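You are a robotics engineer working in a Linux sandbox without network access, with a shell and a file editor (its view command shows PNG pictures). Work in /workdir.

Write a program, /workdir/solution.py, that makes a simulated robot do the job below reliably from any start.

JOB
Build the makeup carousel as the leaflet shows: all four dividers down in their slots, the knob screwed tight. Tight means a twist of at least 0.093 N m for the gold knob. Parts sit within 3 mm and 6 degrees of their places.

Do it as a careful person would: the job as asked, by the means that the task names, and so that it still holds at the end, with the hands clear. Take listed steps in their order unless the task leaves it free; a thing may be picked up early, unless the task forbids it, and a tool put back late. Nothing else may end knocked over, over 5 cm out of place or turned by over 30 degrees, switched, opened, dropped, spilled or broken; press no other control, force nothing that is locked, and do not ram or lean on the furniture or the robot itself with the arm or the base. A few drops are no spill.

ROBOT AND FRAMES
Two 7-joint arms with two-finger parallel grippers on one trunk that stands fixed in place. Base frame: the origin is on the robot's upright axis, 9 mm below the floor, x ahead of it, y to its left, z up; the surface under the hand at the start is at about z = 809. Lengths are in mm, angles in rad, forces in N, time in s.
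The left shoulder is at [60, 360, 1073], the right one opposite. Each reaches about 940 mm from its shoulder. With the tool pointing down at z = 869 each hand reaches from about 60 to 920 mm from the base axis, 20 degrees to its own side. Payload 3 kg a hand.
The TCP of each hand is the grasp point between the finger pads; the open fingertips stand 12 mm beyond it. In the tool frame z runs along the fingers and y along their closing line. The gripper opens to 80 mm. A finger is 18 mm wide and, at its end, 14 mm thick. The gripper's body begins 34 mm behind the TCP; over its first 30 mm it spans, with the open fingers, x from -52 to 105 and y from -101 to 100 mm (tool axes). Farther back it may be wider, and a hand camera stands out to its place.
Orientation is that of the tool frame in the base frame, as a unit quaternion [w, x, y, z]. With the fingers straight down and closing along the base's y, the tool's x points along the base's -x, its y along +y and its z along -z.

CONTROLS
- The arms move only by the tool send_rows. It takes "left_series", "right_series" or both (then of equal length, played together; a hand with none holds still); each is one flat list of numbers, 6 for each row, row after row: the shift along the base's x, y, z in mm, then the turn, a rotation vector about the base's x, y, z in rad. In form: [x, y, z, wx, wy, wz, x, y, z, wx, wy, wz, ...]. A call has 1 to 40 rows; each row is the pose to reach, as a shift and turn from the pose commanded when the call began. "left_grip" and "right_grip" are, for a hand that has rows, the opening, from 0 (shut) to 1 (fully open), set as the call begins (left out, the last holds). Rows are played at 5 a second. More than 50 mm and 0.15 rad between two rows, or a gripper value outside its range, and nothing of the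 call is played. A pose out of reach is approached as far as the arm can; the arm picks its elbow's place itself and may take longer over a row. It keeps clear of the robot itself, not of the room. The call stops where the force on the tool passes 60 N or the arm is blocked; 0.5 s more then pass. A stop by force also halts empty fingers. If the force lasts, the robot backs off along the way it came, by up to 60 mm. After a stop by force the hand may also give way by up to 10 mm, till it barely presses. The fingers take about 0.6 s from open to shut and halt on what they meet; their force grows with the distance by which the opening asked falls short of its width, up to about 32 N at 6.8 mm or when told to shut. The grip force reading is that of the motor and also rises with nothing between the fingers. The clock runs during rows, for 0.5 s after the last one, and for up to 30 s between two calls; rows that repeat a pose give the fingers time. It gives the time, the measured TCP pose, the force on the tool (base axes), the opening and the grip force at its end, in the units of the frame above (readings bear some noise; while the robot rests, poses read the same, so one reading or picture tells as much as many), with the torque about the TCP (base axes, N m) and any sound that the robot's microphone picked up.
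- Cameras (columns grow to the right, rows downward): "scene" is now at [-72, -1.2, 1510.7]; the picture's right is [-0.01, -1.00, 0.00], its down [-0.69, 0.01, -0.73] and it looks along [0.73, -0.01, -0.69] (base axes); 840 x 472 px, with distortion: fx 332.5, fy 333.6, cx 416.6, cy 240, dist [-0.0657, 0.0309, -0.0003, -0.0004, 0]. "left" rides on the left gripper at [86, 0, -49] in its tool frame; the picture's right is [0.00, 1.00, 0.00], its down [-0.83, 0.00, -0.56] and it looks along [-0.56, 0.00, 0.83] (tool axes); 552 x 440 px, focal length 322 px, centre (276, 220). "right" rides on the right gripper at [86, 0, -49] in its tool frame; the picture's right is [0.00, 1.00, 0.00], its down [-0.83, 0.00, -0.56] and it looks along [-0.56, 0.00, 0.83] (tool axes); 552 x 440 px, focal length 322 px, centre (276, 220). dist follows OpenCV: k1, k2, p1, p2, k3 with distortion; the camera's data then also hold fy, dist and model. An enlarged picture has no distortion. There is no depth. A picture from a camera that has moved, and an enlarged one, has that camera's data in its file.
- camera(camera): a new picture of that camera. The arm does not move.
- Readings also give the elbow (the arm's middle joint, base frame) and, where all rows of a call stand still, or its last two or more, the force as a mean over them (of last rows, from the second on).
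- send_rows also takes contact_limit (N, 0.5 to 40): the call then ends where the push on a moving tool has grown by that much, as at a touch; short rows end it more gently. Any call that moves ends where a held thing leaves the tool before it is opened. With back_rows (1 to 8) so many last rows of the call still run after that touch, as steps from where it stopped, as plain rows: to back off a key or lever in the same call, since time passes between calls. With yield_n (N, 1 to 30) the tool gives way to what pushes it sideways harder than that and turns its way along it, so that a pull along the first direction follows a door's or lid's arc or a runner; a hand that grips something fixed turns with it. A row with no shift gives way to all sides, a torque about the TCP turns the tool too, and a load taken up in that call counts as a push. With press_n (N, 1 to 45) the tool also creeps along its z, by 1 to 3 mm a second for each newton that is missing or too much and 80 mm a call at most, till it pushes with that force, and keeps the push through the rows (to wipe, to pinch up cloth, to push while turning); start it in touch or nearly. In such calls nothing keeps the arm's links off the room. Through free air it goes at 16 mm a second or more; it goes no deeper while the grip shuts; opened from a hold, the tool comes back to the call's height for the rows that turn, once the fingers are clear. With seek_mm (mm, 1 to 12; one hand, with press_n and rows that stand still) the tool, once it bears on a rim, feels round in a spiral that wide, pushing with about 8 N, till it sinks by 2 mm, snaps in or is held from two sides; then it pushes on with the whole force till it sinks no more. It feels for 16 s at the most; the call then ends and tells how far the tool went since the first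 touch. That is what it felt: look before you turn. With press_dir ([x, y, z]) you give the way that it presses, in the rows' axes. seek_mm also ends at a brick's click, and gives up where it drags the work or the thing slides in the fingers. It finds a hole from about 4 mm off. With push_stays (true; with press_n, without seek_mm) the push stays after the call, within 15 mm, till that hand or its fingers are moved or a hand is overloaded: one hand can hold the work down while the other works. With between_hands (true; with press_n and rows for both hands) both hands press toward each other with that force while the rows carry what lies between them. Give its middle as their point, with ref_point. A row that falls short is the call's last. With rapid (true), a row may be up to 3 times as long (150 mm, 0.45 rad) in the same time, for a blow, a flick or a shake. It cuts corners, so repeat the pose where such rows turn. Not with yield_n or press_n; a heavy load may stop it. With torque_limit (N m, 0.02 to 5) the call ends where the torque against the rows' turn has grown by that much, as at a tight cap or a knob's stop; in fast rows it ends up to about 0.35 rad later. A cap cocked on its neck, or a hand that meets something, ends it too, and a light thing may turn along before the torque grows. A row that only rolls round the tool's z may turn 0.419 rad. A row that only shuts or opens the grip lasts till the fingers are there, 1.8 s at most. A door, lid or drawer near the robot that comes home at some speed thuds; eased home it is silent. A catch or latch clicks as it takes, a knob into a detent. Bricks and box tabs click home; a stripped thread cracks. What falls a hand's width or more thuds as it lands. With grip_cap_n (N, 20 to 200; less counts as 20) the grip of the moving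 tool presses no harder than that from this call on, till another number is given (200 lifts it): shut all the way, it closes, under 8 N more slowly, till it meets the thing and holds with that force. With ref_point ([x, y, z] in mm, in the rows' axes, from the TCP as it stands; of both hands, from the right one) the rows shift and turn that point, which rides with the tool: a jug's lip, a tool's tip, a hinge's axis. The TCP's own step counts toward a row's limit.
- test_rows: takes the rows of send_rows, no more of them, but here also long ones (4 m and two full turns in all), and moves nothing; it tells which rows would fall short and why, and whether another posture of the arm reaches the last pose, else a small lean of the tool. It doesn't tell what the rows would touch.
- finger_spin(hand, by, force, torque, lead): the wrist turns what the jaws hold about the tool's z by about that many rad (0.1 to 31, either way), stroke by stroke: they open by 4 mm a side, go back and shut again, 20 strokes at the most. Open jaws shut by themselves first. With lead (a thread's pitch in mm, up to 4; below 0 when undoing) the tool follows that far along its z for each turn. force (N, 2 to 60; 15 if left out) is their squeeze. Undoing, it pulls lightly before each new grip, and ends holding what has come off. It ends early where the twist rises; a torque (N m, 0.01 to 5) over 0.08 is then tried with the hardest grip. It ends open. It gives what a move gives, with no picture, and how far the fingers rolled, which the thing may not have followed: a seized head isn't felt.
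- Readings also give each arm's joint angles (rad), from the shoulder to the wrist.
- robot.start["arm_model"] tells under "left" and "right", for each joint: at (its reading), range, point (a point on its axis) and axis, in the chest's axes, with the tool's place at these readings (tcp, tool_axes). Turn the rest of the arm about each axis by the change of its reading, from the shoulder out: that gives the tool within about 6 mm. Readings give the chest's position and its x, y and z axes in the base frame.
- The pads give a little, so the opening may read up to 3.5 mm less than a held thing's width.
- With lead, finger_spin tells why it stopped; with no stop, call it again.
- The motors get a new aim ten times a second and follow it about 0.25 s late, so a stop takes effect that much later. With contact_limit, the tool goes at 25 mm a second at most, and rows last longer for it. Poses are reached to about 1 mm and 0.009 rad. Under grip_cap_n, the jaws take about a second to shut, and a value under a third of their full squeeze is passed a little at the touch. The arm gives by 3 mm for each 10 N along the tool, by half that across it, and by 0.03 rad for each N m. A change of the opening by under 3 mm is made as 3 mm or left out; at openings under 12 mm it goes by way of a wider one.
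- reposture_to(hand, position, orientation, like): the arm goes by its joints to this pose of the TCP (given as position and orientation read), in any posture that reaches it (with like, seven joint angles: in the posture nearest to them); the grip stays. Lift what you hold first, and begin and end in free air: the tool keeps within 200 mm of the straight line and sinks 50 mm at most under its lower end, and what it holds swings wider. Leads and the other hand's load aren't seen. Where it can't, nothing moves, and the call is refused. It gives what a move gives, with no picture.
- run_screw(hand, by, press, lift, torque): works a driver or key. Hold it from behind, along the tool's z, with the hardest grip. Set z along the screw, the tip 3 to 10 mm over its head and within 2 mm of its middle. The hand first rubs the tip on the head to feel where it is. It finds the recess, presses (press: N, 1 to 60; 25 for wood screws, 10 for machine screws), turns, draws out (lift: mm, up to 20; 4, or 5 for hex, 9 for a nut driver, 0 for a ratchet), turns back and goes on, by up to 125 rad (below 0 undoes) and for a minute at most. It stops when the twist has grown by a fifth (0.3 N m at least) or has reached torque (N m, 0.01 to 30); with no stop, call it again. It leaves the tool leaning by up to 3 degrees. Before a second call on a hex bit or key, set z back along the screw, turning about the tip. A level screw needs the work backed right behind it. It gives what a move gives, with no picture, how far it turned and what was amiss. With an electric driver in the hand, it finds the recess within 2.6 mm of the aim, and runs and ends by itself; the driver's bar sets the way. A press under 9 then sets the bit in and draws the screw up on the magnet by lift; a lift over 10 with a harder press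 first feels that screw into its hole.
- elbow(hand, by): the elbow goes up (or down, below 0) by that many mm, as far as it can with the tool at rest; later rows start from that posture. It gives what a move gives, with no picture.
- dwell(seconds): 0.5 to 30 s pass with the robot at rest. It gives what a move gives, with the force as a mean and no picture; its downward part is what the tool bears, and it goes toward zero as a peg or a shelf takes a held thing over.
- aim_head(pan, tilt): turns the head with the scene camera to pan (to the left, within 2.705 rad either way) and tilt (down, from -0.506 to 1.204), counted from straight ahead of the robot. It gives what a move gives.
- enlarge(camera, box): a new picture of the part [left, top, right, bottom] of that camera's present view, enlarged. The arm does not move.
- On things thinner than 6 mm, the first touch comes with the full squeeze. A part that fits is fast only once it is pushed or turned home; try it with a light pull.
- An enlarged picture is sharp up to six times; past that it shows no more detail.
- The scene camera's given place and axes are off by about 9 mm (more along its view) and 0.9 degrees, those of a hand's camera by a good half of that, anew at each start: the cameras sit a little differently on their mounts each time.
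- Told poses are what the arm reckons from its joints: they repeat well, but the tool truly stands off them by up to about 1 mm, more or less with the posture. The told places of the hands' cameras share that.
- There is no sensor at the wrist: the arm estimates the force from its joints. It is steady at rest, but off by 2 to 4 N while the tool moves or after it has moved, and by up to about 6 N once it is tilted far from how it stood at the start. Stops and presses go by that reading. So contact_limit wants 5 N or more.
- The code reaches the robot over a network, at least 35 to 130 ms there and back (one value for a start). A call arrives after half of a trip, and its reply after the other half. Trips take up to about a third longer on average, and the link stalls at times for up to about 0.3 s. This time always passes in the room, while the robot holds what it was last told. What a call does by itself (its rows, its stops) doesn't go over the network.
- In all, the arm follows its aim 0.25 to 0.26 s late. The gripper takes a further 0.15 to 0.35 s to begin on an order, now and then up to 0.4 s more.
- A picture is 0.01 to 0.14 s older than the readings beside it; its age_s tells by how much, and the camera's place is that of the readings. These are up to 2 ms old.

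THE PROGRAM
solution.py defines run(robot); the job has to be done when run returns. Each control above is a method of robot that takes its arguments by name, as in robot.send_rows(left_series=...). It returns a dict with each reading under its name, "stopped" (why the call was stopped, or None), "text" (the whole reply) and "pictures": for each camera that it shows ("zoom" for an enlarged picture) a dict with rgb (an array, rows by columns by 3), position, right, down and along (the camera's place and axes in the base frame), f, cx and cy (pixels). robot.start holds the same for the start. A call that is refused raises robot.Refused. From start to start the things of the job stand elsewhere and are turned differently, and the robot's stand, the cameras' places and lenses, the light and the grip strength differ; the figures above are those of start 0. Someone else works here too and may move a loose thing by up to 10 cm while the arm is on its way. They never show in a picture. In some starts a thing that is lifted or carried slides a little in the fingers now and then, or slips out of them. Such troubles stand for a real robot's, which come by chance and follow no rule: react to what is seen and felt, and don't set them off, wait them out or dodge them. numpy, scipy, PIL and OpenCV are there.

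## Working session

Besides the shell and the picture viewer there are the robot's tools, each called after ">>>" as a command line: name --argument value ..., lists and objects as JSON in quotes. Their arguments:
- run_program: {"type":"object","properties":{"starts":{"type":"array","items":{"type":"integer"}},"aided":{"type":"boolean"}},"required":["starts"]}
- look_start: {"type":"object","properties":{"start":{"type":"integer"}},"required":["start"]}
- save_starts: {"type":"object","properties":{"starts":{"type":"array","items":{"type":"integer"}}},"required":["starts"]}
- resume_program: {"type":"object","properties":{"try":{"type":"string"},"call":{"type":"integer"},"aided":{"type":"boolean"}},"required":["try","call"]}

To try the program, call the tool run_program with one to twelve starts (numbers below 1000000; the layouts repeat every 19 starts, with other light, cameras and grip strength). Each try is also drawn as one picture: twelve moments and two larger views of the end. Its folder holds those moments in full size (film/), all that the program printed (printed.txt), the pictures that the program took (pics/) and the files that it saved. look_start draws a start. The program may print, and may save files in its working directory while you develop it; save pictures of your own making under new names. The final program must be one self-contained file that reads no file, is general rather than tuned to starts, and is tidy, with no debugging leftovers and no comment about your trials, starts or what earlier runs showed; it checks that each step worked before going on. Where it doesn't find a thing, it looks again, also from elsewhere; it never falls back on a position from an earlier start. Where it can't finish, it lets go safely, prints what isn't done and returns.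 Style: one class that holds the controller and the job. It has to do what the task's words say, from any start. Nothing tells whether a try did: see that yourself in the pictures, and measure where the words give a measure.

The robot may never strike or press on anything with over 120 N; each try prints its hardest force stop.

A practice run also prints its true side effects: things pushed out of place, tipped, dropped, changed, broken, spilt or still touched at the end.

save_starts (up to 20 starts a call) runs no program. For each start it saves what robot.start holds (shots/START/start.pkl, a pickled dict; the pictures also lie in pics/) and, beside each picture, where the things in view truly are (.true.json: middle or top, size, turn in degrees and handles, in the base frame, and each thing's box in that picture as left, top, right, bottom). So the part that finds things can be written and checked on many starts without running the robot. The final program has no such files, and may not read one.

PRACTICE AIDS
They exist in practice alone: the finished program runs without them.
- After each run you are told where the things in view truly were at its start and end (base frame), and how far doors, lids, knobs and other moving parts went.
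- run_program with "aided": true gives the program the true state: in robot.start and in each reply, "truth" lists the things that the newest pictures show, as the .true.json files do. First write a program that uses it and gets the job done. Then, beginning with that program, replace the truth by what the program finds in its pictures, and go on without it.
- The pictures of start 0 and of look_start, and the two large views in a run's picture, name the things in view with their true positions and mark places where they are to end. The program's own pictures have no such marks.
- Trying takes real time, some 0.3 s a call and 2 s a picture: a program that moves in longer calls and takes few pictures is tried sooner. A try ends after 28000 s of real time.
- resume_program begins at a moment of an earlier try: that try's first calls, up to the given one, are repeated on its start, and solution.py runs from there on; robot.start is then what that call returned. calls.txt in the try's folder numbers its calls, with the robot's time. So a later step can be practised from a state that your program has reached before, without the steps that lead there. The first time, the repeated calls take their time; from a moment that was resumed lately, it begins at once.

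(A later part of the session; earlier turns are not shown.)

```bash
cd /workdir/dev && cat p4_find.py p5_plan.py
```

```text
    # ---------------------------------------------------------------- finding things

    def viewpoint(self, hand, point, yaw, distance, lean=0.15):
        """The tool pose from which a hand's camera has a point in the middle of its picture."""
        return self.shift(*point) @ self.tool(yaw, lean) @ self.shift(*-self.outward(self.mount[hand], (0, 0, distance)))

    def find_board(self, overview, pictures):
        """Finds the board roughly, and takes its colour as each camera's reference."""
        guesses = [self.shift(*self.gaze_point()) @ self.turn(z=yaw) for yaw in np.linspace(-0.4, 0.4, 33)]
        guesses = self.search("board", guesses, (220, 260, 0), overview, 9, count=4, cover=())
        score, self.board.pose = self.best_fit("board", guesses, pictures, (20, 20, 15, 0, 0, 0.03), first=16)
        if score < 0.35:
            raise RuntimeError("the work board is not to be seen")
        samples = {camera: [] for camera in self.tint}
        for picture in pictures:
            pixels = self.project(picture, self.appearance("board", self.board.pose, picture, ())[2]).astype(int)
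            columns, rows = pixels[((pixels >= 0) & (pixels < picture.rgb.shape[1::-1])).all(1)].T
            samples[picture.camera].extend(self.hues(cv2.blur(picture.rgb, (5, 5))[rows, columns]))
            picture.cache.clear()
        self.tint.update({camera: np.median(hues, 0) for camera, hues in samples.items() if hues})

    def gauge(self, pictures, first=4.0):
        """Measures the kit's size and the board's height by the foot and the large tray."""
        scales, start = [], self.scale
        for part in (self.tray, self.foot):
            self.scale = start
            part.pose = self.fit(part.kind, part.pose, pictures, (3, 3, 3, 0, 0, 0), first=first, sizing=0.03)
            part.seen = self.score(part.kind, part.pose, pictures) > LIKELY
            scales += [self.scale] * int(part.seen)
        if not self.foot.seen:
            raise RuntimeError("the foot is not to be seen")
        self.scale = np.mean(scales)
        self.foot.pose = self.fit("foot", self.foot.pose, pictures, (3, 3, 3, 0, 0, 0), first=1.5)
        self.board.pose[2, 3] += self.foot.pose[2, 3] - self.ground(self.foot.pose[:3, 3])

    def leaflet(self):
        lower, upper = np.array(LEAFLET, float)
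        edge = np.linspace(lower, upper, 20)
        return self.outward(self.board.pose, np.linspace(edge, edge * (1, -1, 1), 25).reshape(-1, 3))

    def map_fixtures(self):
        rim = self.along_lines(self.board_outline(), 4)[:, :3] - (0, 0, 4)
        fixed = [self.box_points(RAILS, 4) * self.scale, rim * self.scale, self.box_points(KEEP_CLEAR, 18)]
        self.fixtures = np.vstack([self.outward(self.board.pose, np.vstack(fixed)), self.leaflet()])

    def survey(self, attempt):
        """Calibrates the cameras, then finds the board and the foot."""
        pictures = self.calibration_pictures(attempt)
        if attempt == 0:
            self.calibrate(pictures)
            self.rest_joints = {hand: list(self.state[hand + "_joint angles"]) for hand in SIDE}
        pictures = [self.look("scene", self.gaze_point(), 340), *pictures[2:-2]]
        overview = pictures[:1 + 2 * attempt]
        self.find_board(overview, pictures)
        for part in (self.tray, self.foot):
            guesses = self.search(part.kind, [self.board.pose], (160, 480, 0), overview, 5, count=3)
            guesses = [self.search(part.kind, [guess], (20, 12, 16), pictures, 4)[0] for guess in guesses]
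            part.pose = self.best_fit(part.kind, guesses, pictures, (8, 8, 8, 0, 0, 0))[1]
        self.gauge(pictures)
        turned = [self.board.pose @ self.turn(z=yaw) for yaw in np.linspace(-0.03, 0.03, 11)]
        guess = self.search("board", turned, (20, 40, 0), pictures, 3)[0]
        self.board.pose = self.fit("board", guess, pictures, (5, 5, 0, 0, 0, 0.01))
        self.map_fixtures()
        for divider, stand in zip(self.parts[3:], STANDS):
            divider.pose = self.board.pose @ self.shift(*np.multiply(stand, self.scale)) @ self.turn(z=PI / 2)
            divider.seen = True
        middle = self.outward(self.foot.pose, (0, 0, 70))
        pictures = [self.look("scene", middle, 130)]
        for hand, side in SIDE.items():
            for yaw in (0.3, 1.5):
                self.travel(hand, self.viewpoint(hand, middle, -side * yaw, 260, lean=0.1))
                pictures.append(self.look(hand, middle, 125))
            self.park(hand)
        self.gauge(pictures, first=2.5)
        self.foot.fitted = True

    def confirm(self, part, guesses, pictures, freedom, least=LIKELY, **how):
        """Takes the guess that fits best as a part's pose, if it is good enough and no other part is there."""
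        cover = self.others(part)
        twins = [self.middle(other.kind, other.pose) for other in cover if other.kind == part.kind]
        guesses = [guess for guess in guesses
                   if all(np.linalg.norm(self.middle(part.kind, guess) - twin) > 12 for twin in twins)]
        score, pose = self.best_fit(part.kind, guesses, pictures, freedom, cover, **how)
        if part.kind == "divider" and score > least - 0.2:
            score, pose = self.best_fit(part.kind, [pose, pose @ self.flip(part.kind)], pictures, freedom, cover, **how)
        if score > least:
            part.pose = pose
        return score > least

    def find_stack(self):
        """Measures where the carousel stands and how its large tray is turned; gives pictures that agree on it."""
        middle, level, anchor = self.outward(self.foot.pose, (0, 0, 100)), (3, 3, 0, 0, 0, 0), self.tray
        pictures, before = self.look_all(middle, 130), anchor.pose if anchor.fitted else self.seats(anchor.kind)[0]
        if not (anchor.fitted or anchor.tried and not anchor.hand and self.confirm(anchor, [before], pictures, level)):
            anchor, before = self.foot, self.foot.pose
        if not self.confirm(anchor, [anchor.pose], pictures, level):
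            guesses = self.search(anchor.kind, [anchor.pose], (140, 140, 0), self.look_all(middle, 230), 3, count=4)
            pictures = self.look_all(middle + (guesses[0] - before)[:3, 3], 130)
            if not self.confirm(anchor, guesses, pictures, level, least=0.5):
                raise RuntimeError("the carousel is not to be seen")
        moved = self.shift(*(anchor.pose - before)[:3, 3])
        for part in self.parts:
            if part.fitted and part is not anchor:
                part.pose = moved @ part.pose
        for picture in pictures:
            if not (self.held and self.held.hand == picture.camera):
                shown = self.fit(anchor.kind, anchor.pose, [picture], (2, 2, 2, 0, 0, 0), self.others(anchor), first=2.5)
                picture.pose = self.shift(*(anchor.pose - shown)[:3, 3]) @ picture.pose
        if anchor is self.tray:
            self.turn_tray_to(self.fit_ribs(self.tray.pose, pictures, self.others(self.tray)))
            self.foot.pose = self.fit("foot", self.foot.pose, pictures, (1, 1, 0, 0, 0, 0), self.others(self.foot), first=1.5)
        return pictures

    def turn_tray_to(self, pose):
        """Notes a new pose of the large tray, and of the dividers that stand in it."""
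        change = pose @ np.linalg.inv(self.tray.pose)
        for part in self.parts[2:7]:
            if part.fitted or part is self.tray:
                part.pose = change @ part.pose

    def attitudes(self, kind, tips, rolls=(0,)):
        """Poses of a part about its middle, tipped by each of the angles toward every side."""
        centred = self.shift(*-self.middle(kind, np.eye(4)))
        return [self.turn(z=yaw) @ self.turn(x=tip) @ self.turn(y=roll) @ centred for tip in tips for roll in rolls
                for yaw in self.around(40 if kind == "divider" else 1 + int(27 * abs(np.sin(tip))))]

    def unexplained(self, part, pictures):
        """The pictures without the known parts of a part's colour."""
        alike = [self.skin(other.kind, other.pose) for other in self.others(part) if COLOUR[other.kind] == COLOUR[part.kind]]
        return [self.painted_over(picture, alike) for picture in pictures]

    def candidates(self, part, pictures):
        """Likely poses of a part at rest on the board or beside it."""
        poses = [self.board.pose @ self.shift(z=-self.skin(part.kind, pose)[:, 2].min()) @ pose
                 for pose in self.attitudes(part.kind, RESTING.get(part.kind, [0]))]
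        return self.search(part.kind, poses, (190, 560, 0), self.unexplained(part, pictures), 2.0, count=8,
                           most=500 if len(poses) > 1 else None)

    def take_stock(self):
        """Finds the loose parts anew with the head's camera; gives its pictures."""
        pictures = [self.look("scene", self.outward(self.board.pose, (10, y, 10)), 140) for y in (-350, 0, 340)]
        loose = [part for part in self.parts if not part.fitted]
        for part in loose:
            before = part.pose
            part.seen = part.seen and self.confirm(part, [part.pose], pictures, (3, 3, 0, 0, 0, 0.03), least=0.43)
            if self.apart(before, part.pose)[0] < 3:
                part.pose = before
        for part in loose:
            part.seen = part.seen or self.confirm(part, self.candidates(part, pictures), pictures,
                                                  (3, 3, 0, 0.05, 0.05, 0.1), least=SURE)
        return pictures

    def make_out(self, part, likely, spot, views):
        """Finds a part in close views of a spot: in one of the likely poses, or else however it lies."""
        freedom = (4, 4, 4, 0.15, 0.15, 0.15)
        if self.confirm(part, likely, views, freedom, least=0.85):
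            return True
        poses = self.attitudes(part.kind, *TUMBLED.get(part.kind, [(0, 0.15, 0.3, 0.45, 0.6)]))
        guesses = self.search(part.kind, [self.shift(*spot) @ pose for pose in poses], (114, 114, 39),
                              self.unexplained(part, views), 3, count=10, most=300 if part.kind in TUMBLED else 5000)
        return self.confirm(part, guesses + likely, views, freedom, least=SURE)

    def hunt(self, part, pictures):
        """Looks for a part from close by: at likely places first, then all along the board."""
        likely = [part.pose] * int(part.seen) + self.candidates(part, pictures)[:3]
        spots = [self.middle(part.kind, pose) for pose in likely] + [self.foot.pose[:3, 3]]
        spots += list(self.outward(self.board.pose, self.grid([20], np.linspace(480, -480, 7), [0])))
        visited = [np.zeros(3)]
        for spot in spots:
            spot = np.r_[spot[:2], self.board.pose[2, 3] + 35]
            hand = self.nearer_hand(spot)
            if cdist([spot], visited).min() < 50:
                continue
            visited.append(spot)
            views = []
            for yaw in (-0.7, 0.7):
                yaw += self.slack_yaw(hand, spot) + SIDE[hand] * 0.5
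                self.travel(hand, self.viewpoint(hand, spot, yaw, 280, lean=0))
                views.append(self.look(hand, spot, 120))
            self.park(hand)
            views.append(self.look("scene", spot, 110))
            part.seen = self.make_out(part, likely, spot, views)
            if part.seen:
                for twin in self.parts:
                    twin.seen = twin.seen or twin.kind == part.kind and self.make_out(twin, [twin.pose], spot, views)
                return
        raise RuntimeError("it is not to be seen")

    def sight(self, hand, part):
        """Measures a part with the camera of the hand that is about to take it."""
        kind = part.kind
        pictures = [self.look(camera, self.middle(kind, part.pose), self.radius(kind) + 16)
                    for camera in SIDE if camera in (hand, part.hand)]
        guesses = [part.pose] + [self.search(kind, [part.pose], (15, 15, height), pictures, 1.5, cover=self.others(part))[0]
                                 for height in (0, 9)]
        if not self.confirm(part, guesses, pictures, (4, 4, 4, 0.05, 0.05, 0.05), least=0.55, first=2.5):
            part.seen = bool(part.hand)
            raise RuntimeError("it is no longer where it was")
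        middle = self.middle(kind, part.pose)
        up = part.pose[:3, :3] @ self.unit(np.rint(0.55 * part.pose[2, :3]))
        level = self.shift(*middle) @ self.swing(up).T @ self.shift(*-middle) @ part.pose
        level[2, 3] += self.ground(middle) - self.skin(kind, level)[:, 2].min()
        if np.all(np.less(self.apart(level, part.pose), (3, 0.05))):
            part.pose = self.fit(kind, level, pictures, (3, 3, 0.3, 0, 0, 0.03), self.others(part), first=1.5)
        if part is self.tray:
            part.pose = self.fit_ribs(part.pose, pictures, ())

    def measure_grip(self, part, pictures):
        """Measures how a part sits in the fingers, between which it may have slid or pivoted."""
        pads, guesses = self.pose(part.hand), [part.pose]
        for angles, count in (([0], 1), (np.linspace(-0.6, 0.6, 17), 3)):
            pivoted = [pads @ self.turn(y=angle) @ part.grip for angle in angles]
            guesses += self.search(part.kind, pivoted, (15, 0, 15), pictures, 1.5, count, cover=(), axes=pads)
        if not self.confirm(part, guesses, pictures, (2, 0.3, 2, 0.01, 0.04, 0.01), least=0.5, frame=pads, first=2.5):
            raise RuntimeError("it does not sit well in the fingers")
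        part.grip = np.linalg.inv(pads) @ part.pose

    # ---------------------------------------------------------------- grasps

    def symmetries(self, kind):
        """Changes of a part's pose that leave it as it is."""
        spins = [self.turn(z=angle) for angle in self.around({"divider": 2, "large tray": 4}.get(kind, 24))]
        return spins + [self.flip(kind) @ spin for spin in spins if kind in ("bearing", "spacer")]

    def round_grasps(self, kind):
        """The pads go across a round stretch of the part, and the hand leans about their line."""
        grasps = []
        for index, (low, middle, high, width) in enumerate(np.multiply(HOLDS[kind], self.scale)):
            for lean in 0.24 * (np.arange(-13, 14) if kind in TUMBLED else np.arange(-3, 4)):
                extent = 8.9 * abs(np.cos(lean)) + 8.7 * abs(np.sin(lean))
                pads = self.shift(z=np.clip(middle, low + extent, high - extent))
                pose = pads @ self.tool(PI / 4, lean) @ self.shift(z=-3.5)
                final = index == 0 and abs(lean) < (0.1 if kind == "knob" else 0.8)
                cost = abs(lean - LEAN.get(kind, 0)) * (1.5 if kind in LEAN else 0.5) if final else 0.2 * index
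                grasps.append(SimpleNamespace(pose=pose, width=width, final=final, cost=cost))
        return grasps

    def divider_grasps(self):
        """By the faces from any side, or by two edges from the front."""
        half, top = np.max(DIVIDER, 0) * self.scale
        faces = [(-15, top - 3, 0.3, 0), (-15, top - 3, 0.6, 0.5), (-12, top - 3, 0, 0.8)]
        grasps = [SimpleNamespace(pose=self.shift(x, 0, z) @ self.tool(0, lean), width=2.6, final=True, cost=cost)
                  for x, z, lean, cost in faces]
        for lean in self.around(12):
            x, z = np.clip(40 * np.array([-np.sin(lean), np.cos(lean)]), (2 - half, 2 - top / 2), (half - 2, top / 2 - 2))
            grasps.append(SimpleNamespace(pose=self.shift(x, 0, top / 2 + z) @ self.tool(0, lean), width=2.6,
                                          final=False, cost=0))
        front = self.shift(0, -2, top / 2) @ self.turn(x=-PI / 2)
        for quarter, offset, lean in itertools.product(range(4), (-11, 0, 11), (0, -0.25, 0.25)):
            tips = front @ self.turn(z=quarter * PI / 2) @ self.shift(offset, 0, 8.7 * abs(np.sin(lean)))
            grasps.append(SimpleNamespace(pose=tips @ self.tool(0, lean) @ self.shift(z=-12.4), final=False,
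                                          width=2 * half if quarter % 2 else top, cost=0.2 + 4 * abs(lean)))
        return grasps

    def grasps(self, kind):
        """Ways to hold a part: the tool's pose in its frame, the width, whether it can be fitted so, a cost."""
        return self.divider_grasps() if kind == "divider" else self.round_grasps(kind)

    def seats(self, kind):
        """The poses in which a part may sit in the carousel."""
        if kind != "divider":
            return [self.foot.pose @ self.shift(z=SEAT[kind] * self.scale) @ self.turn(z=a) for a in self.around(36)]
        slot = self.shift(-SLOT_RADIUS * self.scale, 0, (SEAT[kind] - SEAT["large tray"]) * self.scale)
        slots = [self.tray.pose @ self.turn(z=angle) @ slot for angle in self.around(4)]
        return [slot for slot in slots if all(self.apart(slot, part.pose)[0] > 20 for part in self.parts if part.fitted)]

    def entry(self, kind):
        """How far over its seat a part is still clear of the rod or the slot."""
        return (HEIGHT["large tray"] + 4 if kind == "divider" else HEIGHT["foot"] - SEAT[kind] + 6) * self.scale

    def seat_strain(self, hand, kind, seat, hold):
        return max(self.strain(hand, seat @ self.shift(z=z) @ hold) for z in (0, self.entry(kind) + 8))

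    def backed_off(self, pose, distance):
        """A tool pose moved as nearly upward as the pads allow."""
        return self.shift(*distance * self.unit(np.array([0, 0, 1]) - pose[2, 1] * pose[:3, 1])) @ pose

    def can_take(self, part, choice):
        """Whether a hand has room to come down on a part."""
        pose = part.pose @ choice.symmetry @ choice.grasp.pose
        tips = self.outward(pose, self.box_points(self.finger_boxes(choice.opening), 999))
        points = self.obstacles(choice.hand, part)
        return (tips[:, 2].min() > self.ground(pose[:3, 3]) - 2.5
                and self.gap(pose, choice.opening, self.skin(part.kind, part.pose)) > 0.3
                and all(self.clearance(choice.hand, self.backed_off(pose, height), choice.opening, points) > choice.margin
                        for height in (0, 10, 20, 40, 60, 90, 120)))

    def takers(self, kind, hold, width):
        """Ways for the other hand to take a held part so that it can be fitted, the roomiest first."""
        giver, found = self.hand_skin(hold, width + 8), []
        for grasp in self.grasps(kind):
            for symmetry in self.symmetries(kind)[::1 if kind == "divider" else 6] * int(grasp.final):
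                pose = symmetry @ grasp.pose
                gap = min(self.gap(pose @ self.shift(z=-back), grasp.width + 12, giver) for back in (0, 15, 40))
                if gap > 2.5 and pose[:3, 2] @ hold[:3, 2] < 0.1:
                    found.append(SimpleNamespace(grasp=grasp, symmetry=symmetry, opening=grasp.width + 12,
                                                 cost=0.3 * grasp.cost + 3 / gap))
        return sorted(found, key=lambda taker: taker.cost)

    def choices(self, part, grasp, extra):
        """The ways within reach to take a part by one grasp, with their costs."""
        found = []
        for hand in SIDE:
            fitting = min(self.seat_strain(hand, part.kind, seat, grasp.pose) for seat in self.seats(part.kind)) if grasp.final else 0
            for symmetry in self.symmetries(part.kind):
                pose = part.pose @ symmetry @ grasp.pose
                strain = max(self.strain(hand, self.backed_off(pose, z)) for z in (0, 60)) if pose[2, 2] < -0.55 else 1
                if strain < 1:
                    cost = extra + grasp.cost + strain + (fitting if fitting < 1 else 3)
                    cost += sum(0.4 for tried in part.tried if np.all(np.less(self.apart(tried, pose), (8, 0.3))))
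                    found += [SimpleNamespace(hand=hand, grasp=grasp, symmetry=symmetry, opening=grasp.width + play,
                                              margin=margin, cost=cost + price)
                              for play, margin, price in ((16, 5, 0), (7, 1.5, 0.7))]
        return found

    def choose(self, part):
        """The best way, if any, to take a part: ready to be fitted, else to be handed over, else to be put elsewhere."""
        for purpose in ("fit", "hand over", "move"):
            choices = []
            for grasp in self.grasps(part.kind):
                if grasp.final == (purpose == "fit"):
                    takers = self.takers(part.kind, grasp.pose, grasp.width) if purpose == "hand over" else []
                    if takers or purpose != "hand over":
                        choices += self.choices(part, grasp, takers[0].cost if takers else 0)
            for choice in sorted(choices, key=lambda choice: choice.cost):
                pose = part.pose @ choice.symmetry @ choice.grasp.pose
                if self.can_take(part, choice) and self.in_reach(choice.hand, [self.backed_off(pose, 60), pose]):
                    return choice
        return None

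    def fingertips(self, spot, yaw, lean):
        """The tool pose with the lowest edge of the shut fingers on a spot."""
        return self.shift(*spot) @ self.tool(yaw, lean) @ self.shift(-8.7 * np.sign(lean), 0, -12.4)

    def slides(self, part, points):
        """The ways that a part can slide along the ground, those that end with the most room round it first."""
        skin, middle = self.skin(part.kind, part.pose)[::3], self.middle(part.kind, part.pose)
        standing = points[points[:, 2] > skin[:, 2].min()]
        solid, plan = cKDTree(standing), cKDTree(standing[:, :2])
        least = min(solid.query(skin)[0].min() - 0.7, 2.5)

        def cramped(way):
            x, y, _ = self.inward(self.board.pose, middle + way)
            return max(0, abs(x + 15) - 45) + max(0, abs(y) - 330) - min(plan.query((skin + way)[:, :2])[0].min(), 50)

        ways = [length * self.turn(z=angle)[:3, 0] for length in (35, 65) for angle in self.around(24)]
        ways = [way for way in ways if all(solid.query(skin + way * n / 8)[0].min() > least for n in range(1, 9))]
        return sorted(ways, key=cramped)

    def meetings(self, part, taker):
        """Poses of the held part, over the board, in which both hands should get at it, with their costs."""
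        giver, holds = part.hand, {part.hand: np.linalg.inv(part.grip), OTHER[part.hand]: taker.symmetry @ taker.grasp.pose}
        leftward = self.unit(holds["right"][:3, 2] - holds["left"][:3, 2])
        across = self.turn(x=-PI / 2) @ self.swing(leftward).T @ self.shift(*-self.middle(part.kind, np.eye(4)))
        options = []
        for roll, spot in itertools.product(self.around(24), self.grid([-30], np.linspace(-270, 270, 7), range(90, 330, 40))):
            pose = self.shift(*self.outward(self.board.pose, spot)) @ self.turn(y=roll) @ across
            fingers = [(pose @ hold)[:3, 2] for hold in holds.values()]
            if all(z < 0.1 and x > -0.4 for x, _, z in fingers):
                strain = max(self.strain(hand, pose @ hold) for hand, hold in holds.items())
                over_stack = np.linalg.norm((pose - self.foot.pose)[:2, 3]) < 120
                cost = taker.cost + strain + spot[2] / 300 + abs(pose[1, 3]) / 600 + over_stack
                options += [(cost, taker, pose)] * int(strain < 1)
        return options

    def free_place(self, part):
        """A pose on the board, in reach of both hands if it may be, in which the held part can be put down."""
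        hand, hold, points = part.hand, np.linalg.inv(part.grip), self.obstacles(part.hand)
        up = max(np.vstack([np.eye(3), -np.eye(3)]), key=lambda axis: 0.3 * axis[2] - axis @ hold[:3, 2])
        lying = self.swing(up).T @ self.shift(*-self.middle(part.kind, np.eye(4)))
        lying[2, 3] -= self.skin(part.kind, lying)[:, 2].min()
        spots = self.outward(self.board.pose, self.grid(range(-70, 51, 20), range(-340, 281, 20), [0]))
        room = cKDTree(points[points[:, 2] < spots[0, 2] + 100, :2]).query(spots[:, :2])[0] - self.radius(part.kind)
        far = cdist(spots, [self.shoulder(side) for side in SIDE]).max(1)
        lying[2, 3] += max(0, 9 - self.outward(lying @ hold, self.box_points(HAND_BOXES, 999))[:, 2].min())
        for index in np.argsort(far - 2 * np.minimum(room, 40)):
            poses = [self.shift(*spots[index]) @ self.turn(z=yaw) @ lying for yaw in self.around(12) if room[index] > 8]
            for pose in sorted(poses, key=lambda pose: self.strain(hand, pose @ hold)):
                if self.strain(hand, pose @ hold) < 1 and self.clearance(hand, pose @ hold, part.width + 12, points) > 5:
                    return pose
        raise RuntimeError("there is no room to put it down")
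```

```bash
cd /workdir/dev && cat p2_see.py
```

```text
    # ---------------------------------------------------------------- pictures

    def picture(self, camera, data):
        told = self.shift(*data["position"])
        told[:3, :3] = Rotation.from_matrix(np.c_[data["right"], data["down"], data["along"]]).as_matrix()
        hands = {hand: (self.pose(hand), self.opening(hand)) for hand in SIDE}
        if camera in self.mount:
            hands[camera] = (told @ np.linalg.inv(self.mount[camera]), self.opening(camera))
        return SimpleNamespace(camera=camera, rgb=np.asarray(data["rgb"], np.uint8), f=data["f"], told=told,
                               centre=np.array([data["cx"], data["cy"]]), pose=told @ self.camera_error[camera],
                               hands=hands, cache={})

    def seen_from(self, camera, point):
        """A point in the present frame of a camera."""
        lens = self.robot.start["pictures"][camera]
        pose = self.picture(camera, lens).told if camera == "scene" else self.pose(camera) @ self.mount[camera]
        return self.inward(pose @ self.camera_error[camera], point)

    def look(self, camera, point, radius):
        """An enlarged picture of a ball round a point."""
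        lens, local = self.robot.start["pictures"][camera], self.seen_from(camera, point)
        depth = max(local[2], 30)
        flat = local[:2] / depth
        k1, k2 = lens.get("dist", (0, 0))[:2]
        centre = flat * (1 + k1 * (flat @ flat) + k2 * (flat @ flat) ** 2) * lens["f"] + (lens["cx"], lens["cy"])
        whole = np.array(lens["rgb"].shape[1::-1])
        half = whole * np.clip(lens["f"] * radius / depth * np.hypot(1, flat[1]) / whole[1], 1 / 12, 1 / 2)
        centre = np.clip(centre, half, whole - half)
        box = [int(round(edge)) for edge in (*(centre - half), *(centre + half))]
        if half[1] > 0.46 * whole[1] and camera != "scene":
            return self.picture(camera, self.robot.camera(camera=camera)["pictures"][camera])
        return self.picture(camera, self.robot.enlarge(camera=camera, box=box)["pictures"]["zoom"])

    def look_all(self, point, radius):
        """Pictures of a ball round a point from the head and from each hand that has it in view."""
        views = {hand: self.seen_from(hand, point) for hand in SIDE}
        hands = [hand for hand, (x, y, z) in views.items() if abs(x) < 0.85 * z and abs(y) < 0.68 * z]
        return [self.look(camera, point, radius) for camera in ["scene", *hands]]

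    def painted_over(self, picture, outlines):
        """A copy of a picture with the hull of each set of points in the board's colour."""
        rgb = picture.rgb.copy()
        for points in outlines:
            cv2.fillConvexPoly(rgb, cv2.convexHull(self.project(picture, points).clip(-9e3, 9e3).astype(np.int32)), SLATE)
        return SimpleNamespace(**{**vars(picture), "rgb": rgb, "cache": {}})

    def project(self, picture, points):
        local = self.inward(picture.pose, points)
        return local[..., :2] / np.maximum(local[..., 2:], 1) * picture.f + picture.centre - 0.5

    def normals(self, picture, points, tangents):
        along = self.unit(self.project(picture, points + 0.1 * tangents) - self.project(picture, points))
        return along[:, ::-1] * (1, -1)

    def pixel_size(self, picture, point):
        return max(self.inward(picture.pose, point)[2], 50) / picture.f

    @staticmethod
    def tones(picture, blur):
        """The picture, blurred, on a scale that makes edges in the shade count too."""
        return cv2.GaussianBlur(np.log(picture.rgb.astype(np.float32) + 30), (0, 0), blur)

    @staticmethod
    def hues(rgb):
        """How warm, how cold and how light pixels are."""
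        red, green, blue = np.moveaxis(np.log(rgb.astype(np.float32) + 6), -1, 0)
        return np.stack([red - green, blue - green, green], -1)

    def colour_match(self, picture, rgb, colour):
        """How well pixels go with one of the kit's colours, from 0 to 1, judged against the board's."""
        warm, cold, light = np.moveaxis(self.hues(rgb) - self.tint[picture.camera], -1, 0)
        margins = {"gold": (-cold - 0.3, warm), "pink": (warm - 0.13, warm + cold + 0.15),
                   "white": (0.15 - abs(warm), 0.22 - abs(cold + 0.27), light + 1.0),
                   "grey": (0.15 - abs(warm), 0.25 - abs(cold + 0.15), 0.5 - light),
                   "slate": (0.25 - abs(warm), 0.2 - abs(cold), 0.4 - abs(light))}[colour]
        return np.clip(0.5 + np.min(margins, 0) / 0.12, 0, 1).astype(np.float32)

    def evidence(self, picture, kind, point, step):
        """Maps of edges in eight directions, spread by about a step, and of the kind's colour, sharp and blurred."""
        shrink = 0.8 ** max(0, round(np.log(2 * self.pixel_size(picture, point) / step) / np.log(0.8)))
        key = shrink, COLOUR.get(kind, "grey")
        if key not in picture.cache:
            tones, rgb = (cv2.resize(image, None, fx=shrink, fy=shrink, interpolation=cv2.INTER_AREA)
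                          for image in (self.tones(picture, 0.8), cv2.blur(picture.rgb, (3, 3))))
            dx, dy = cv2.Sobel(tones, -1, 1, 0, scale=1 / 8), cv2.Sobel(tones, -1, 0, 1, scale=1 / 8)
            xx, xy, yy = (dx * dx).sum(2), (dx * dy).sum(2), (dy * dy).sum(2)
            power = xx + yy + 1e-9
            strength = np.sqrt(power / (power + 0.03 ** 2 + 8 * np.percentile(power, 40)))
            maps = []
            for angle in self.around(8):
                agreement = ((xx - yy) * float(np.cos(angle)) + 2 * xy * float(np.sin(angle))) / power
                response = strength * np.clip((agreement - 0.55) / 0.35, 0, 1)
                maps.append(0.3 * response + 0.7 * cv2.dilate(response, np.ones((3, 3), np.uint8)))
            colour = self.colour_match(picture, rgb, key[1])
            maps += [colour, cv2.GaussianBlur(colour, (0, 0), 8 * shrink / self.pixel_size(picture, point))]
            picture.cache[key] = np.pad(np.array(maps), ((0, 0), (1, 1), (1, 1)), constant_values=-1e-6)
        return picture.cache[key], shrink

    def sample(self, picture, kind, step, points, layers, offsets):
        """The evidence at the points when moved by each of the offsets; below 0 outside the picture."""
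        maps, shrink = self.evidence(picture, kind, points.mean(0), step)
        local = self.inward(picture.pose, points).T.astype(np.float32)
        x, y, z = local[:, None] + (offsets @ picture.pose[:3, :3]).T.astype(np.float32)[..., None]
        gain = float(picture.f * shrink) / np.maximum(z, 1)
        columns = np.clip(x * gain + float(picture.centre[0] * shrink + 1), 0, maps.shape[2] - 1).astype(np.int32)
        rows = np.clip(y * gain + float(picture.centre[1] * shrink + 1), 0, maps.shape[1] - 1).astype(np.int32)
        return maps.take((np.array(layers, np.int32) * maps.shape[1] + rows) * maps.shape[2] + columns)

    def scores(self, kind, pose, offsets, pictures, step, cover=None):
        """How well the pictures bear out a thing at a pose moved by each of the offsets, from 0 to 1."""
        found, seen = np.zeros((2, 2, len(offsets)))
        expected = np.zeros((2, 1))
        for picture in pictures:
            points, tangents, skin = self.appearance(kind, pose, picture, cover)
            if not len(points):
                continue
            normals = self.normals(picture, points, tangents)
            layers = np.r_[np.rint(np.arctan2(normals[:, 1], normals[:, 0]) * 8 / PI) % 8, np.full(len(skin), 8)]
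            values = self.sample(picture, kind, step, np.vstack([points, skin]), layers, offsets)
            for i, some in enumerate((values[:, :len(points)], values[:, len(points):])):
                found[i] += some.sum(1)
                seen[i] += (some >= 0).sum(1)
                expected[i] += some.shape[1] / len(pictures)
        edges, colour = found / np.maximum(seen, np.maximum(0.6 * expected, [[12], [2]]))
        return edges * (0.25 + 0.75 * np.minimum(colour / 0.85, 1)) if kind in COLOUR else edges

    def score(self, kind, pose, pictures, cover=()):
        """The score of a fitted pose, with some allowance where several cameras have to agree."""
        step = 1.0 if len({picture.camera for picture in pictures}) == 1 else 2.0
        return self.scores(kind, pose, np.zeros((1, 3)), pictures, step, cover)[0]

    def most_coloured(self, kind, point, offsets, pictures, step, most):
        """Those of the offsets that take a point deepest into patches of the kind's colour."""
        values = np.hstack([self.sample(picture, kind, step, point[None], [9], offsets) for picture in pictures])
        depth = values.sum(1) / np.maximum((values >= 0).sum(1), 1)
        return offsets[np.argsort(-depth)[:min(most, (depth > max(0.2, 0.5 * depth.max())).sum())]]

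    def search(self, kind, poses, spread, pictures, step, count=1, cover=None, axes=None, most=None):
        """The best distinct poses within a spread, along the axes of the board or a pose, of the given ones.

        With most, only that many places in each tile of the spread are tried, chosen by their colour.
        """
        axes = (self.board.pose if axes is None else axes)[:3, :3]
        ranges = [np.arange(-(reach // step), reach // step + 1) * step for reach in spread]
        pieces = [np.array_split(values, 1 + len(values) // 40) for values in ranges]
        hits = []
        for tile in itertools.product(*pieces):
            places = self.grid(*tile) @ axes.T
            centre = places.mean(0)
            for pose in poses:
                pose, offsets = self.shift(*centre) @ pose, places - centre
                if most:
                    offsets = self.most_coloured(kind, self.middle(kind, pose), offsets, pictures, step, most)
                if len(offsets):
                    scores = self.scores(kind, pose, offsets, pictures, step, cover)
                    hits.append((scores.max(), self.shift(*offsets[scores.argmax()]) @ pose))
        best = []
        for _, pose in sorted(hits, key=lambda hit: -hit[0]):
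            if len(best) < count and all(np.any(np.greater(self.apart(pose, kept), (3 * step, 0.4))) for kept in best):
                best.append(pose)
        return best

    def edge_errors(self, picture, tones, points, tangents, reach):
        """For each point: the way across its edge, how far that way the picture has the edge, and a weight."""
        pixels, normals = self.project(picture, points), self.normals(picture, points, tangents)
        steps = np.linspace(-reach, reach, 17)
        across = pixels[:, None] + normals[:, None] * steps[:, None]
        sideways = normals[:, None, ::-1] * (-1, 1) * max(1.0, reach / 6)
        strips = sum(cv2.remap(tones, (across + k * sideways).astype(np.float32), None, cv2.INTER_CUBIC,
                               borderMode=cv2.BORDER_REPLICATE) for k in (-1, 0, 1)) / 3
        slope = np.linalg.norm(strips[:, 2:] - strips[:, :-2], axis=2)
        before, here, after = slope[:, :-2], slope[:, 1:-1], slope[:, 2:]
        merit = here / (here + 0.12) * ((here > before) & (here >= after)) * np.exp(-2 * (steps[2:-2] / reach) ** 2)
        best = np.arange(len(points)), merit.argmax(1)
        fine = (after - before)[best] / (2 * (2 * here - before - after)[best] + 1e-6)
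        errors = steps[2:-2][best[1]] + np.clip(fine, -0.5, 0.5) * reach / 8
        local = self.inward(picture.pose, points)
        depth = np.maximum(local[:, 2], 1)
        ways = np.c_[normals, -(normals * local[:, :2]).sum(1) / depth] @ picture.pose[:3, :3].T
        inside = ((pixels > 2) & (pixels < np.array(tones.shape[1::-1]) - 3)).all(1)
        return ways, errors * depth / picture.f, merit[best] * inside

    def fit(self, kind, pose, pictures, freedom, cover=(), frame=None, first=4.0, sizing=0.0):
        """Draws a pose onto the edges in the pictures.

        freedom holds the likely errors along and about the axes of frame (the base's axes at the
        thing if left out), first the widest search for an edge; sizing frees the kit's scale too.
        """
        frame = self.shift(*pose[:3, 3]) if frame is None else frame
        start, start_scale = np.linalg.inv(frame) @ pose, self.scale
        freedom, change = np.r_[freedom, sizing], np.zeros(7)
        for reach in [reach for reach in (16, 8, 4, 2.5, 1.5, 0.9) if reach <= first]:
            grain = [self.pixel_size(picture, pose[:3, 3]) for picture in pictures]
            tones = [self.tones(picture, max(0.7, reach / size / 9)) for picture, size in zip(pictures, grain)]
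            for _ in range(2):
                rows = [np.zeros((0, 9))]
                pivot = self.outward(frame, (change * freedom)[:3])
                for picture, image, size in zip(pictures, tones, grain):
                    points, tangents, _ = self.appearance(kind, pose, picture, cover)
                    if len(points):
                        ways, errors, weights = self.edge_errors(picture, image, points, tangents, max(3, reach / size))
                        weights /= 0.3 ** 2 + size ** 2 + (0.002 * size * picture.f) ** 2
                        rows.append(np.c_[ways @ frame[:3, :3], np.cross(points - pivot, ways) @ frame[:3, :3],
                                          (ways * (points - pose[:3, 3])).sum(1), errors, weights])
                rows = np.vstack(rows)
                slopes, errors, step = rows[:, :7] * freedom, rows[:, 7], np.zeros(7)
                for width in (reach, reach / 2, reach / 4, reach / 4):
                    weighted = slopes.T * rows[:, 8] / (1 + ((errors - slopes @ step) / width) ** 2)
                    step = np.linalg.solve(weighted @ slopes + np.eye(7), weighted @ errors - change)
                change += step
                moved = change * freedom
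                pose = frame @ self.shift(*moved[:3]) @ self.turn(*moved[3:6]) @ start
                self.scale = start_scale * (1 + moved[6])
        return pose

    def best_fit(self, kind, guesses, pictures, freedom, cover=(), **how):
        """The score and pose of the first guess, or of a later one that fits clearly better."""
        best = 0.0, None
        for guess in guesses:
            pose = self.fit(kind, guess, pictures, freedom, cover, **how)
            score = self.score(kind, pose, pictures, cover)
            if best[1] is None or score > best[0] + 0.03:
                best = score, pose
        return best

    def fit_ribs(self, pose, pictures, cover):
        """Turns a pose of the large tray about its axis till the ribs of its slots fit."""
        poses = [pose @ self.turn(z=angle) for angle in np.linspace(-PI / 4, PI / 4, 120, endpoint=False)]
        scores = [self.scores("ribs", turned, np.zeros((1, 3)), pictures, 0.5, cover)[0] for turned in poses]
        pose = poses[np.argmax(np.roll(scores, 1) + 2 * np.array(scores) + np.roll(scores, -1))]
        return self.fit("ribs", pose, pictures, (0, 0, 0, 0, 0, 0.01), cover, pose, first=0.9)

    # ---------------------------------------------------------------- calibration

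    def gaze_point(self):
        """Where the head looks, at about the height of a counter."""
        lens = self.robot.start["pictures"]["scene"]
        eye, along = np.array(lens["position"]), np.array(lens["along"])
        return eye + along * (810 - eye[2]) / along[2]

    def lookout(self, hand, x=410, y=385, z=1135, yaw=0.9, lean=0.5):
        """A pose high over the counter's front, looking inward; the default is where a hand waits."""
        return self.shift(x, SIDE[hand] * y + self.gaze_point()[1] / 2, z) @ self.tool(-SIDE[hand] * yaw, lean)

    def calibration_pictures(self, attempt):
        pictures = [self.picture(hand, self.robot.camera(camera=hand)["pictures"][hand]) for hand in SIDE]
        for view in ((520, 190, 1130, 0.3, 0.25), (580, 300, 1210, 0.6, 0.15), (500, 350, 1090, 0.9, 0.4),
                     (410, 300, 1110, 0.3, 0.25)):
            view = np.add(view, attempt * np.array([15, 30, 10, -0.1, 0]))
            self.follow({hand: [self.lookout(hand, *view)] for hand in SIDE})
            pictures += [self.picture(hand, self.robot.camera(camera=hand)["pictures"][hand]) for hand in SIDE]
        self.follow({hand: [self.lookout(hand)] for hand in SIDE})
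        return pictures + [self.look("scene", self.gaze_point() + (100, y, 30), 190) for y in (-200, 200)]

    def matched_rays(self, pictures):
        """Pairs of pictures, and rays in their cameras' frames, that show the same spot."""
        sift = cv2.SIFT_create(1200, contrastThreshold=0.015, enable_precise_upscale=True)
        features = []
        for picture in pictures:
            grey = cv2.cvtColor(picture.rgb, cv2.COLOR_RGB2GRAY)
            spots, looks = sift.detectAndCompute(grey if picture.camera == "scene" else grey[:320], None)
            flat = (np.array([spot.pt for spot in spots]) + 0.5 - picture.centre) / picture.f
            features.append((self.unit(np.c_[flat, np.ones(len(flat))]), looks))
        pairs, rays = [], []
        for a, b in itertools.combinations(range(len(pictures)), 2):
            for match, second in cv2.BFMatcher().knnMatch(features[a][1], features[b][1], k=2):
                if match.distance < 0.7 * second.distance and not pictures[a].camera == pictures[b].camera == "scene":
                    pairs.append((a, b))
                    rays.append((features[a][0][match.queryIdx], features[b][0][match.trainIdx]))
        return np.array(pairs), np.array(rays)

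    def place_camera(self, hand, pictures):
        """Shifts a hand's camera to where it sees the open fingers as they are."""
        seat = self.mount[hand] @ self.camera_error[hand]
        views = [SimpleNamespace(**{**vars(picture), "pose": seat}) for picture in pictures if picture.camera == hand]
        guesses = self.search("fingers", [np.eye(4)], (22, 16, 28), views, 1.3, axes=np.eye(4))
        _, fingers = self.best_fit("fingers", guesses, views, (5, 5, 5, 0, 0, 0), None, first=2.5)
        self.camera_error[hand] = np.linalg.inv(fingers @ self.mount[hand]) @ seat

    def calibrate(self, pictures):
        """Finds how the three cameras sit on their mounts."""
        for hand in SIDE:
            mount = np.mean([np.linalg.inv(p.hands[hand][0]) @ p.told for p in pictures if p.camera == hand], 0)
            self.mount[hand] = self.shift(*mount[:3, 3]) @ self.turn(*self.rotvec(mount))
            self.place_camera(hand, pictures)
        pairs, rays = self.matched_rays(pictures)
        placed = dict(self.camera_error)

        def misses(values, kept):
            for hand, angles in zip(SIDE, values[:6].reshape(2, 3) * 0.01):
                about_fingers = np.linalg.inv(self.mount[hand]) @ self.turn(*angles) @ self.mount[hand]
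                self.camera_error[hand] = about_fingers @ placed[hand]
            self.camera_error["scene"] = self.shift(*values[6:9] * 10) @ self.turn(*values[9:] * 0.015)
            poses = np.array([p.told @ self.camera_error[p.camera] for p in pictures])[pairs[kept]]
            a, b = np.einsum("nkij,nkj->kni", poses[..., :3, :3], rays[kept])
            baseline = poses[:, 0, :3, 3] - poses[:, 1, :3, 3]
            planes = np.cross(baseline, a), np.cross(baseline, b)
            return np.r_[1000 * (planes[0] * b).sum(1) / np.linalg.norm(np.hstack(planes), axis=1), values]

        values, everything = np.zeros(12), np.ones(len(pairs), bool)
        for limit in (50, 8, 2.5):
            kept = abs(misses(values, everything)[:-12]) < limit
            values = least_squares(misses, values, args=(kept,), loss="soft_l1", f_scale=limit / 8).x
        misses(values, everything)
        for hand in SIDE:
            self.place_camera(hand, pictures)
        for picture in pictures:
            picture.pose = picture.told @ self.camera_error[picture.camera]
```

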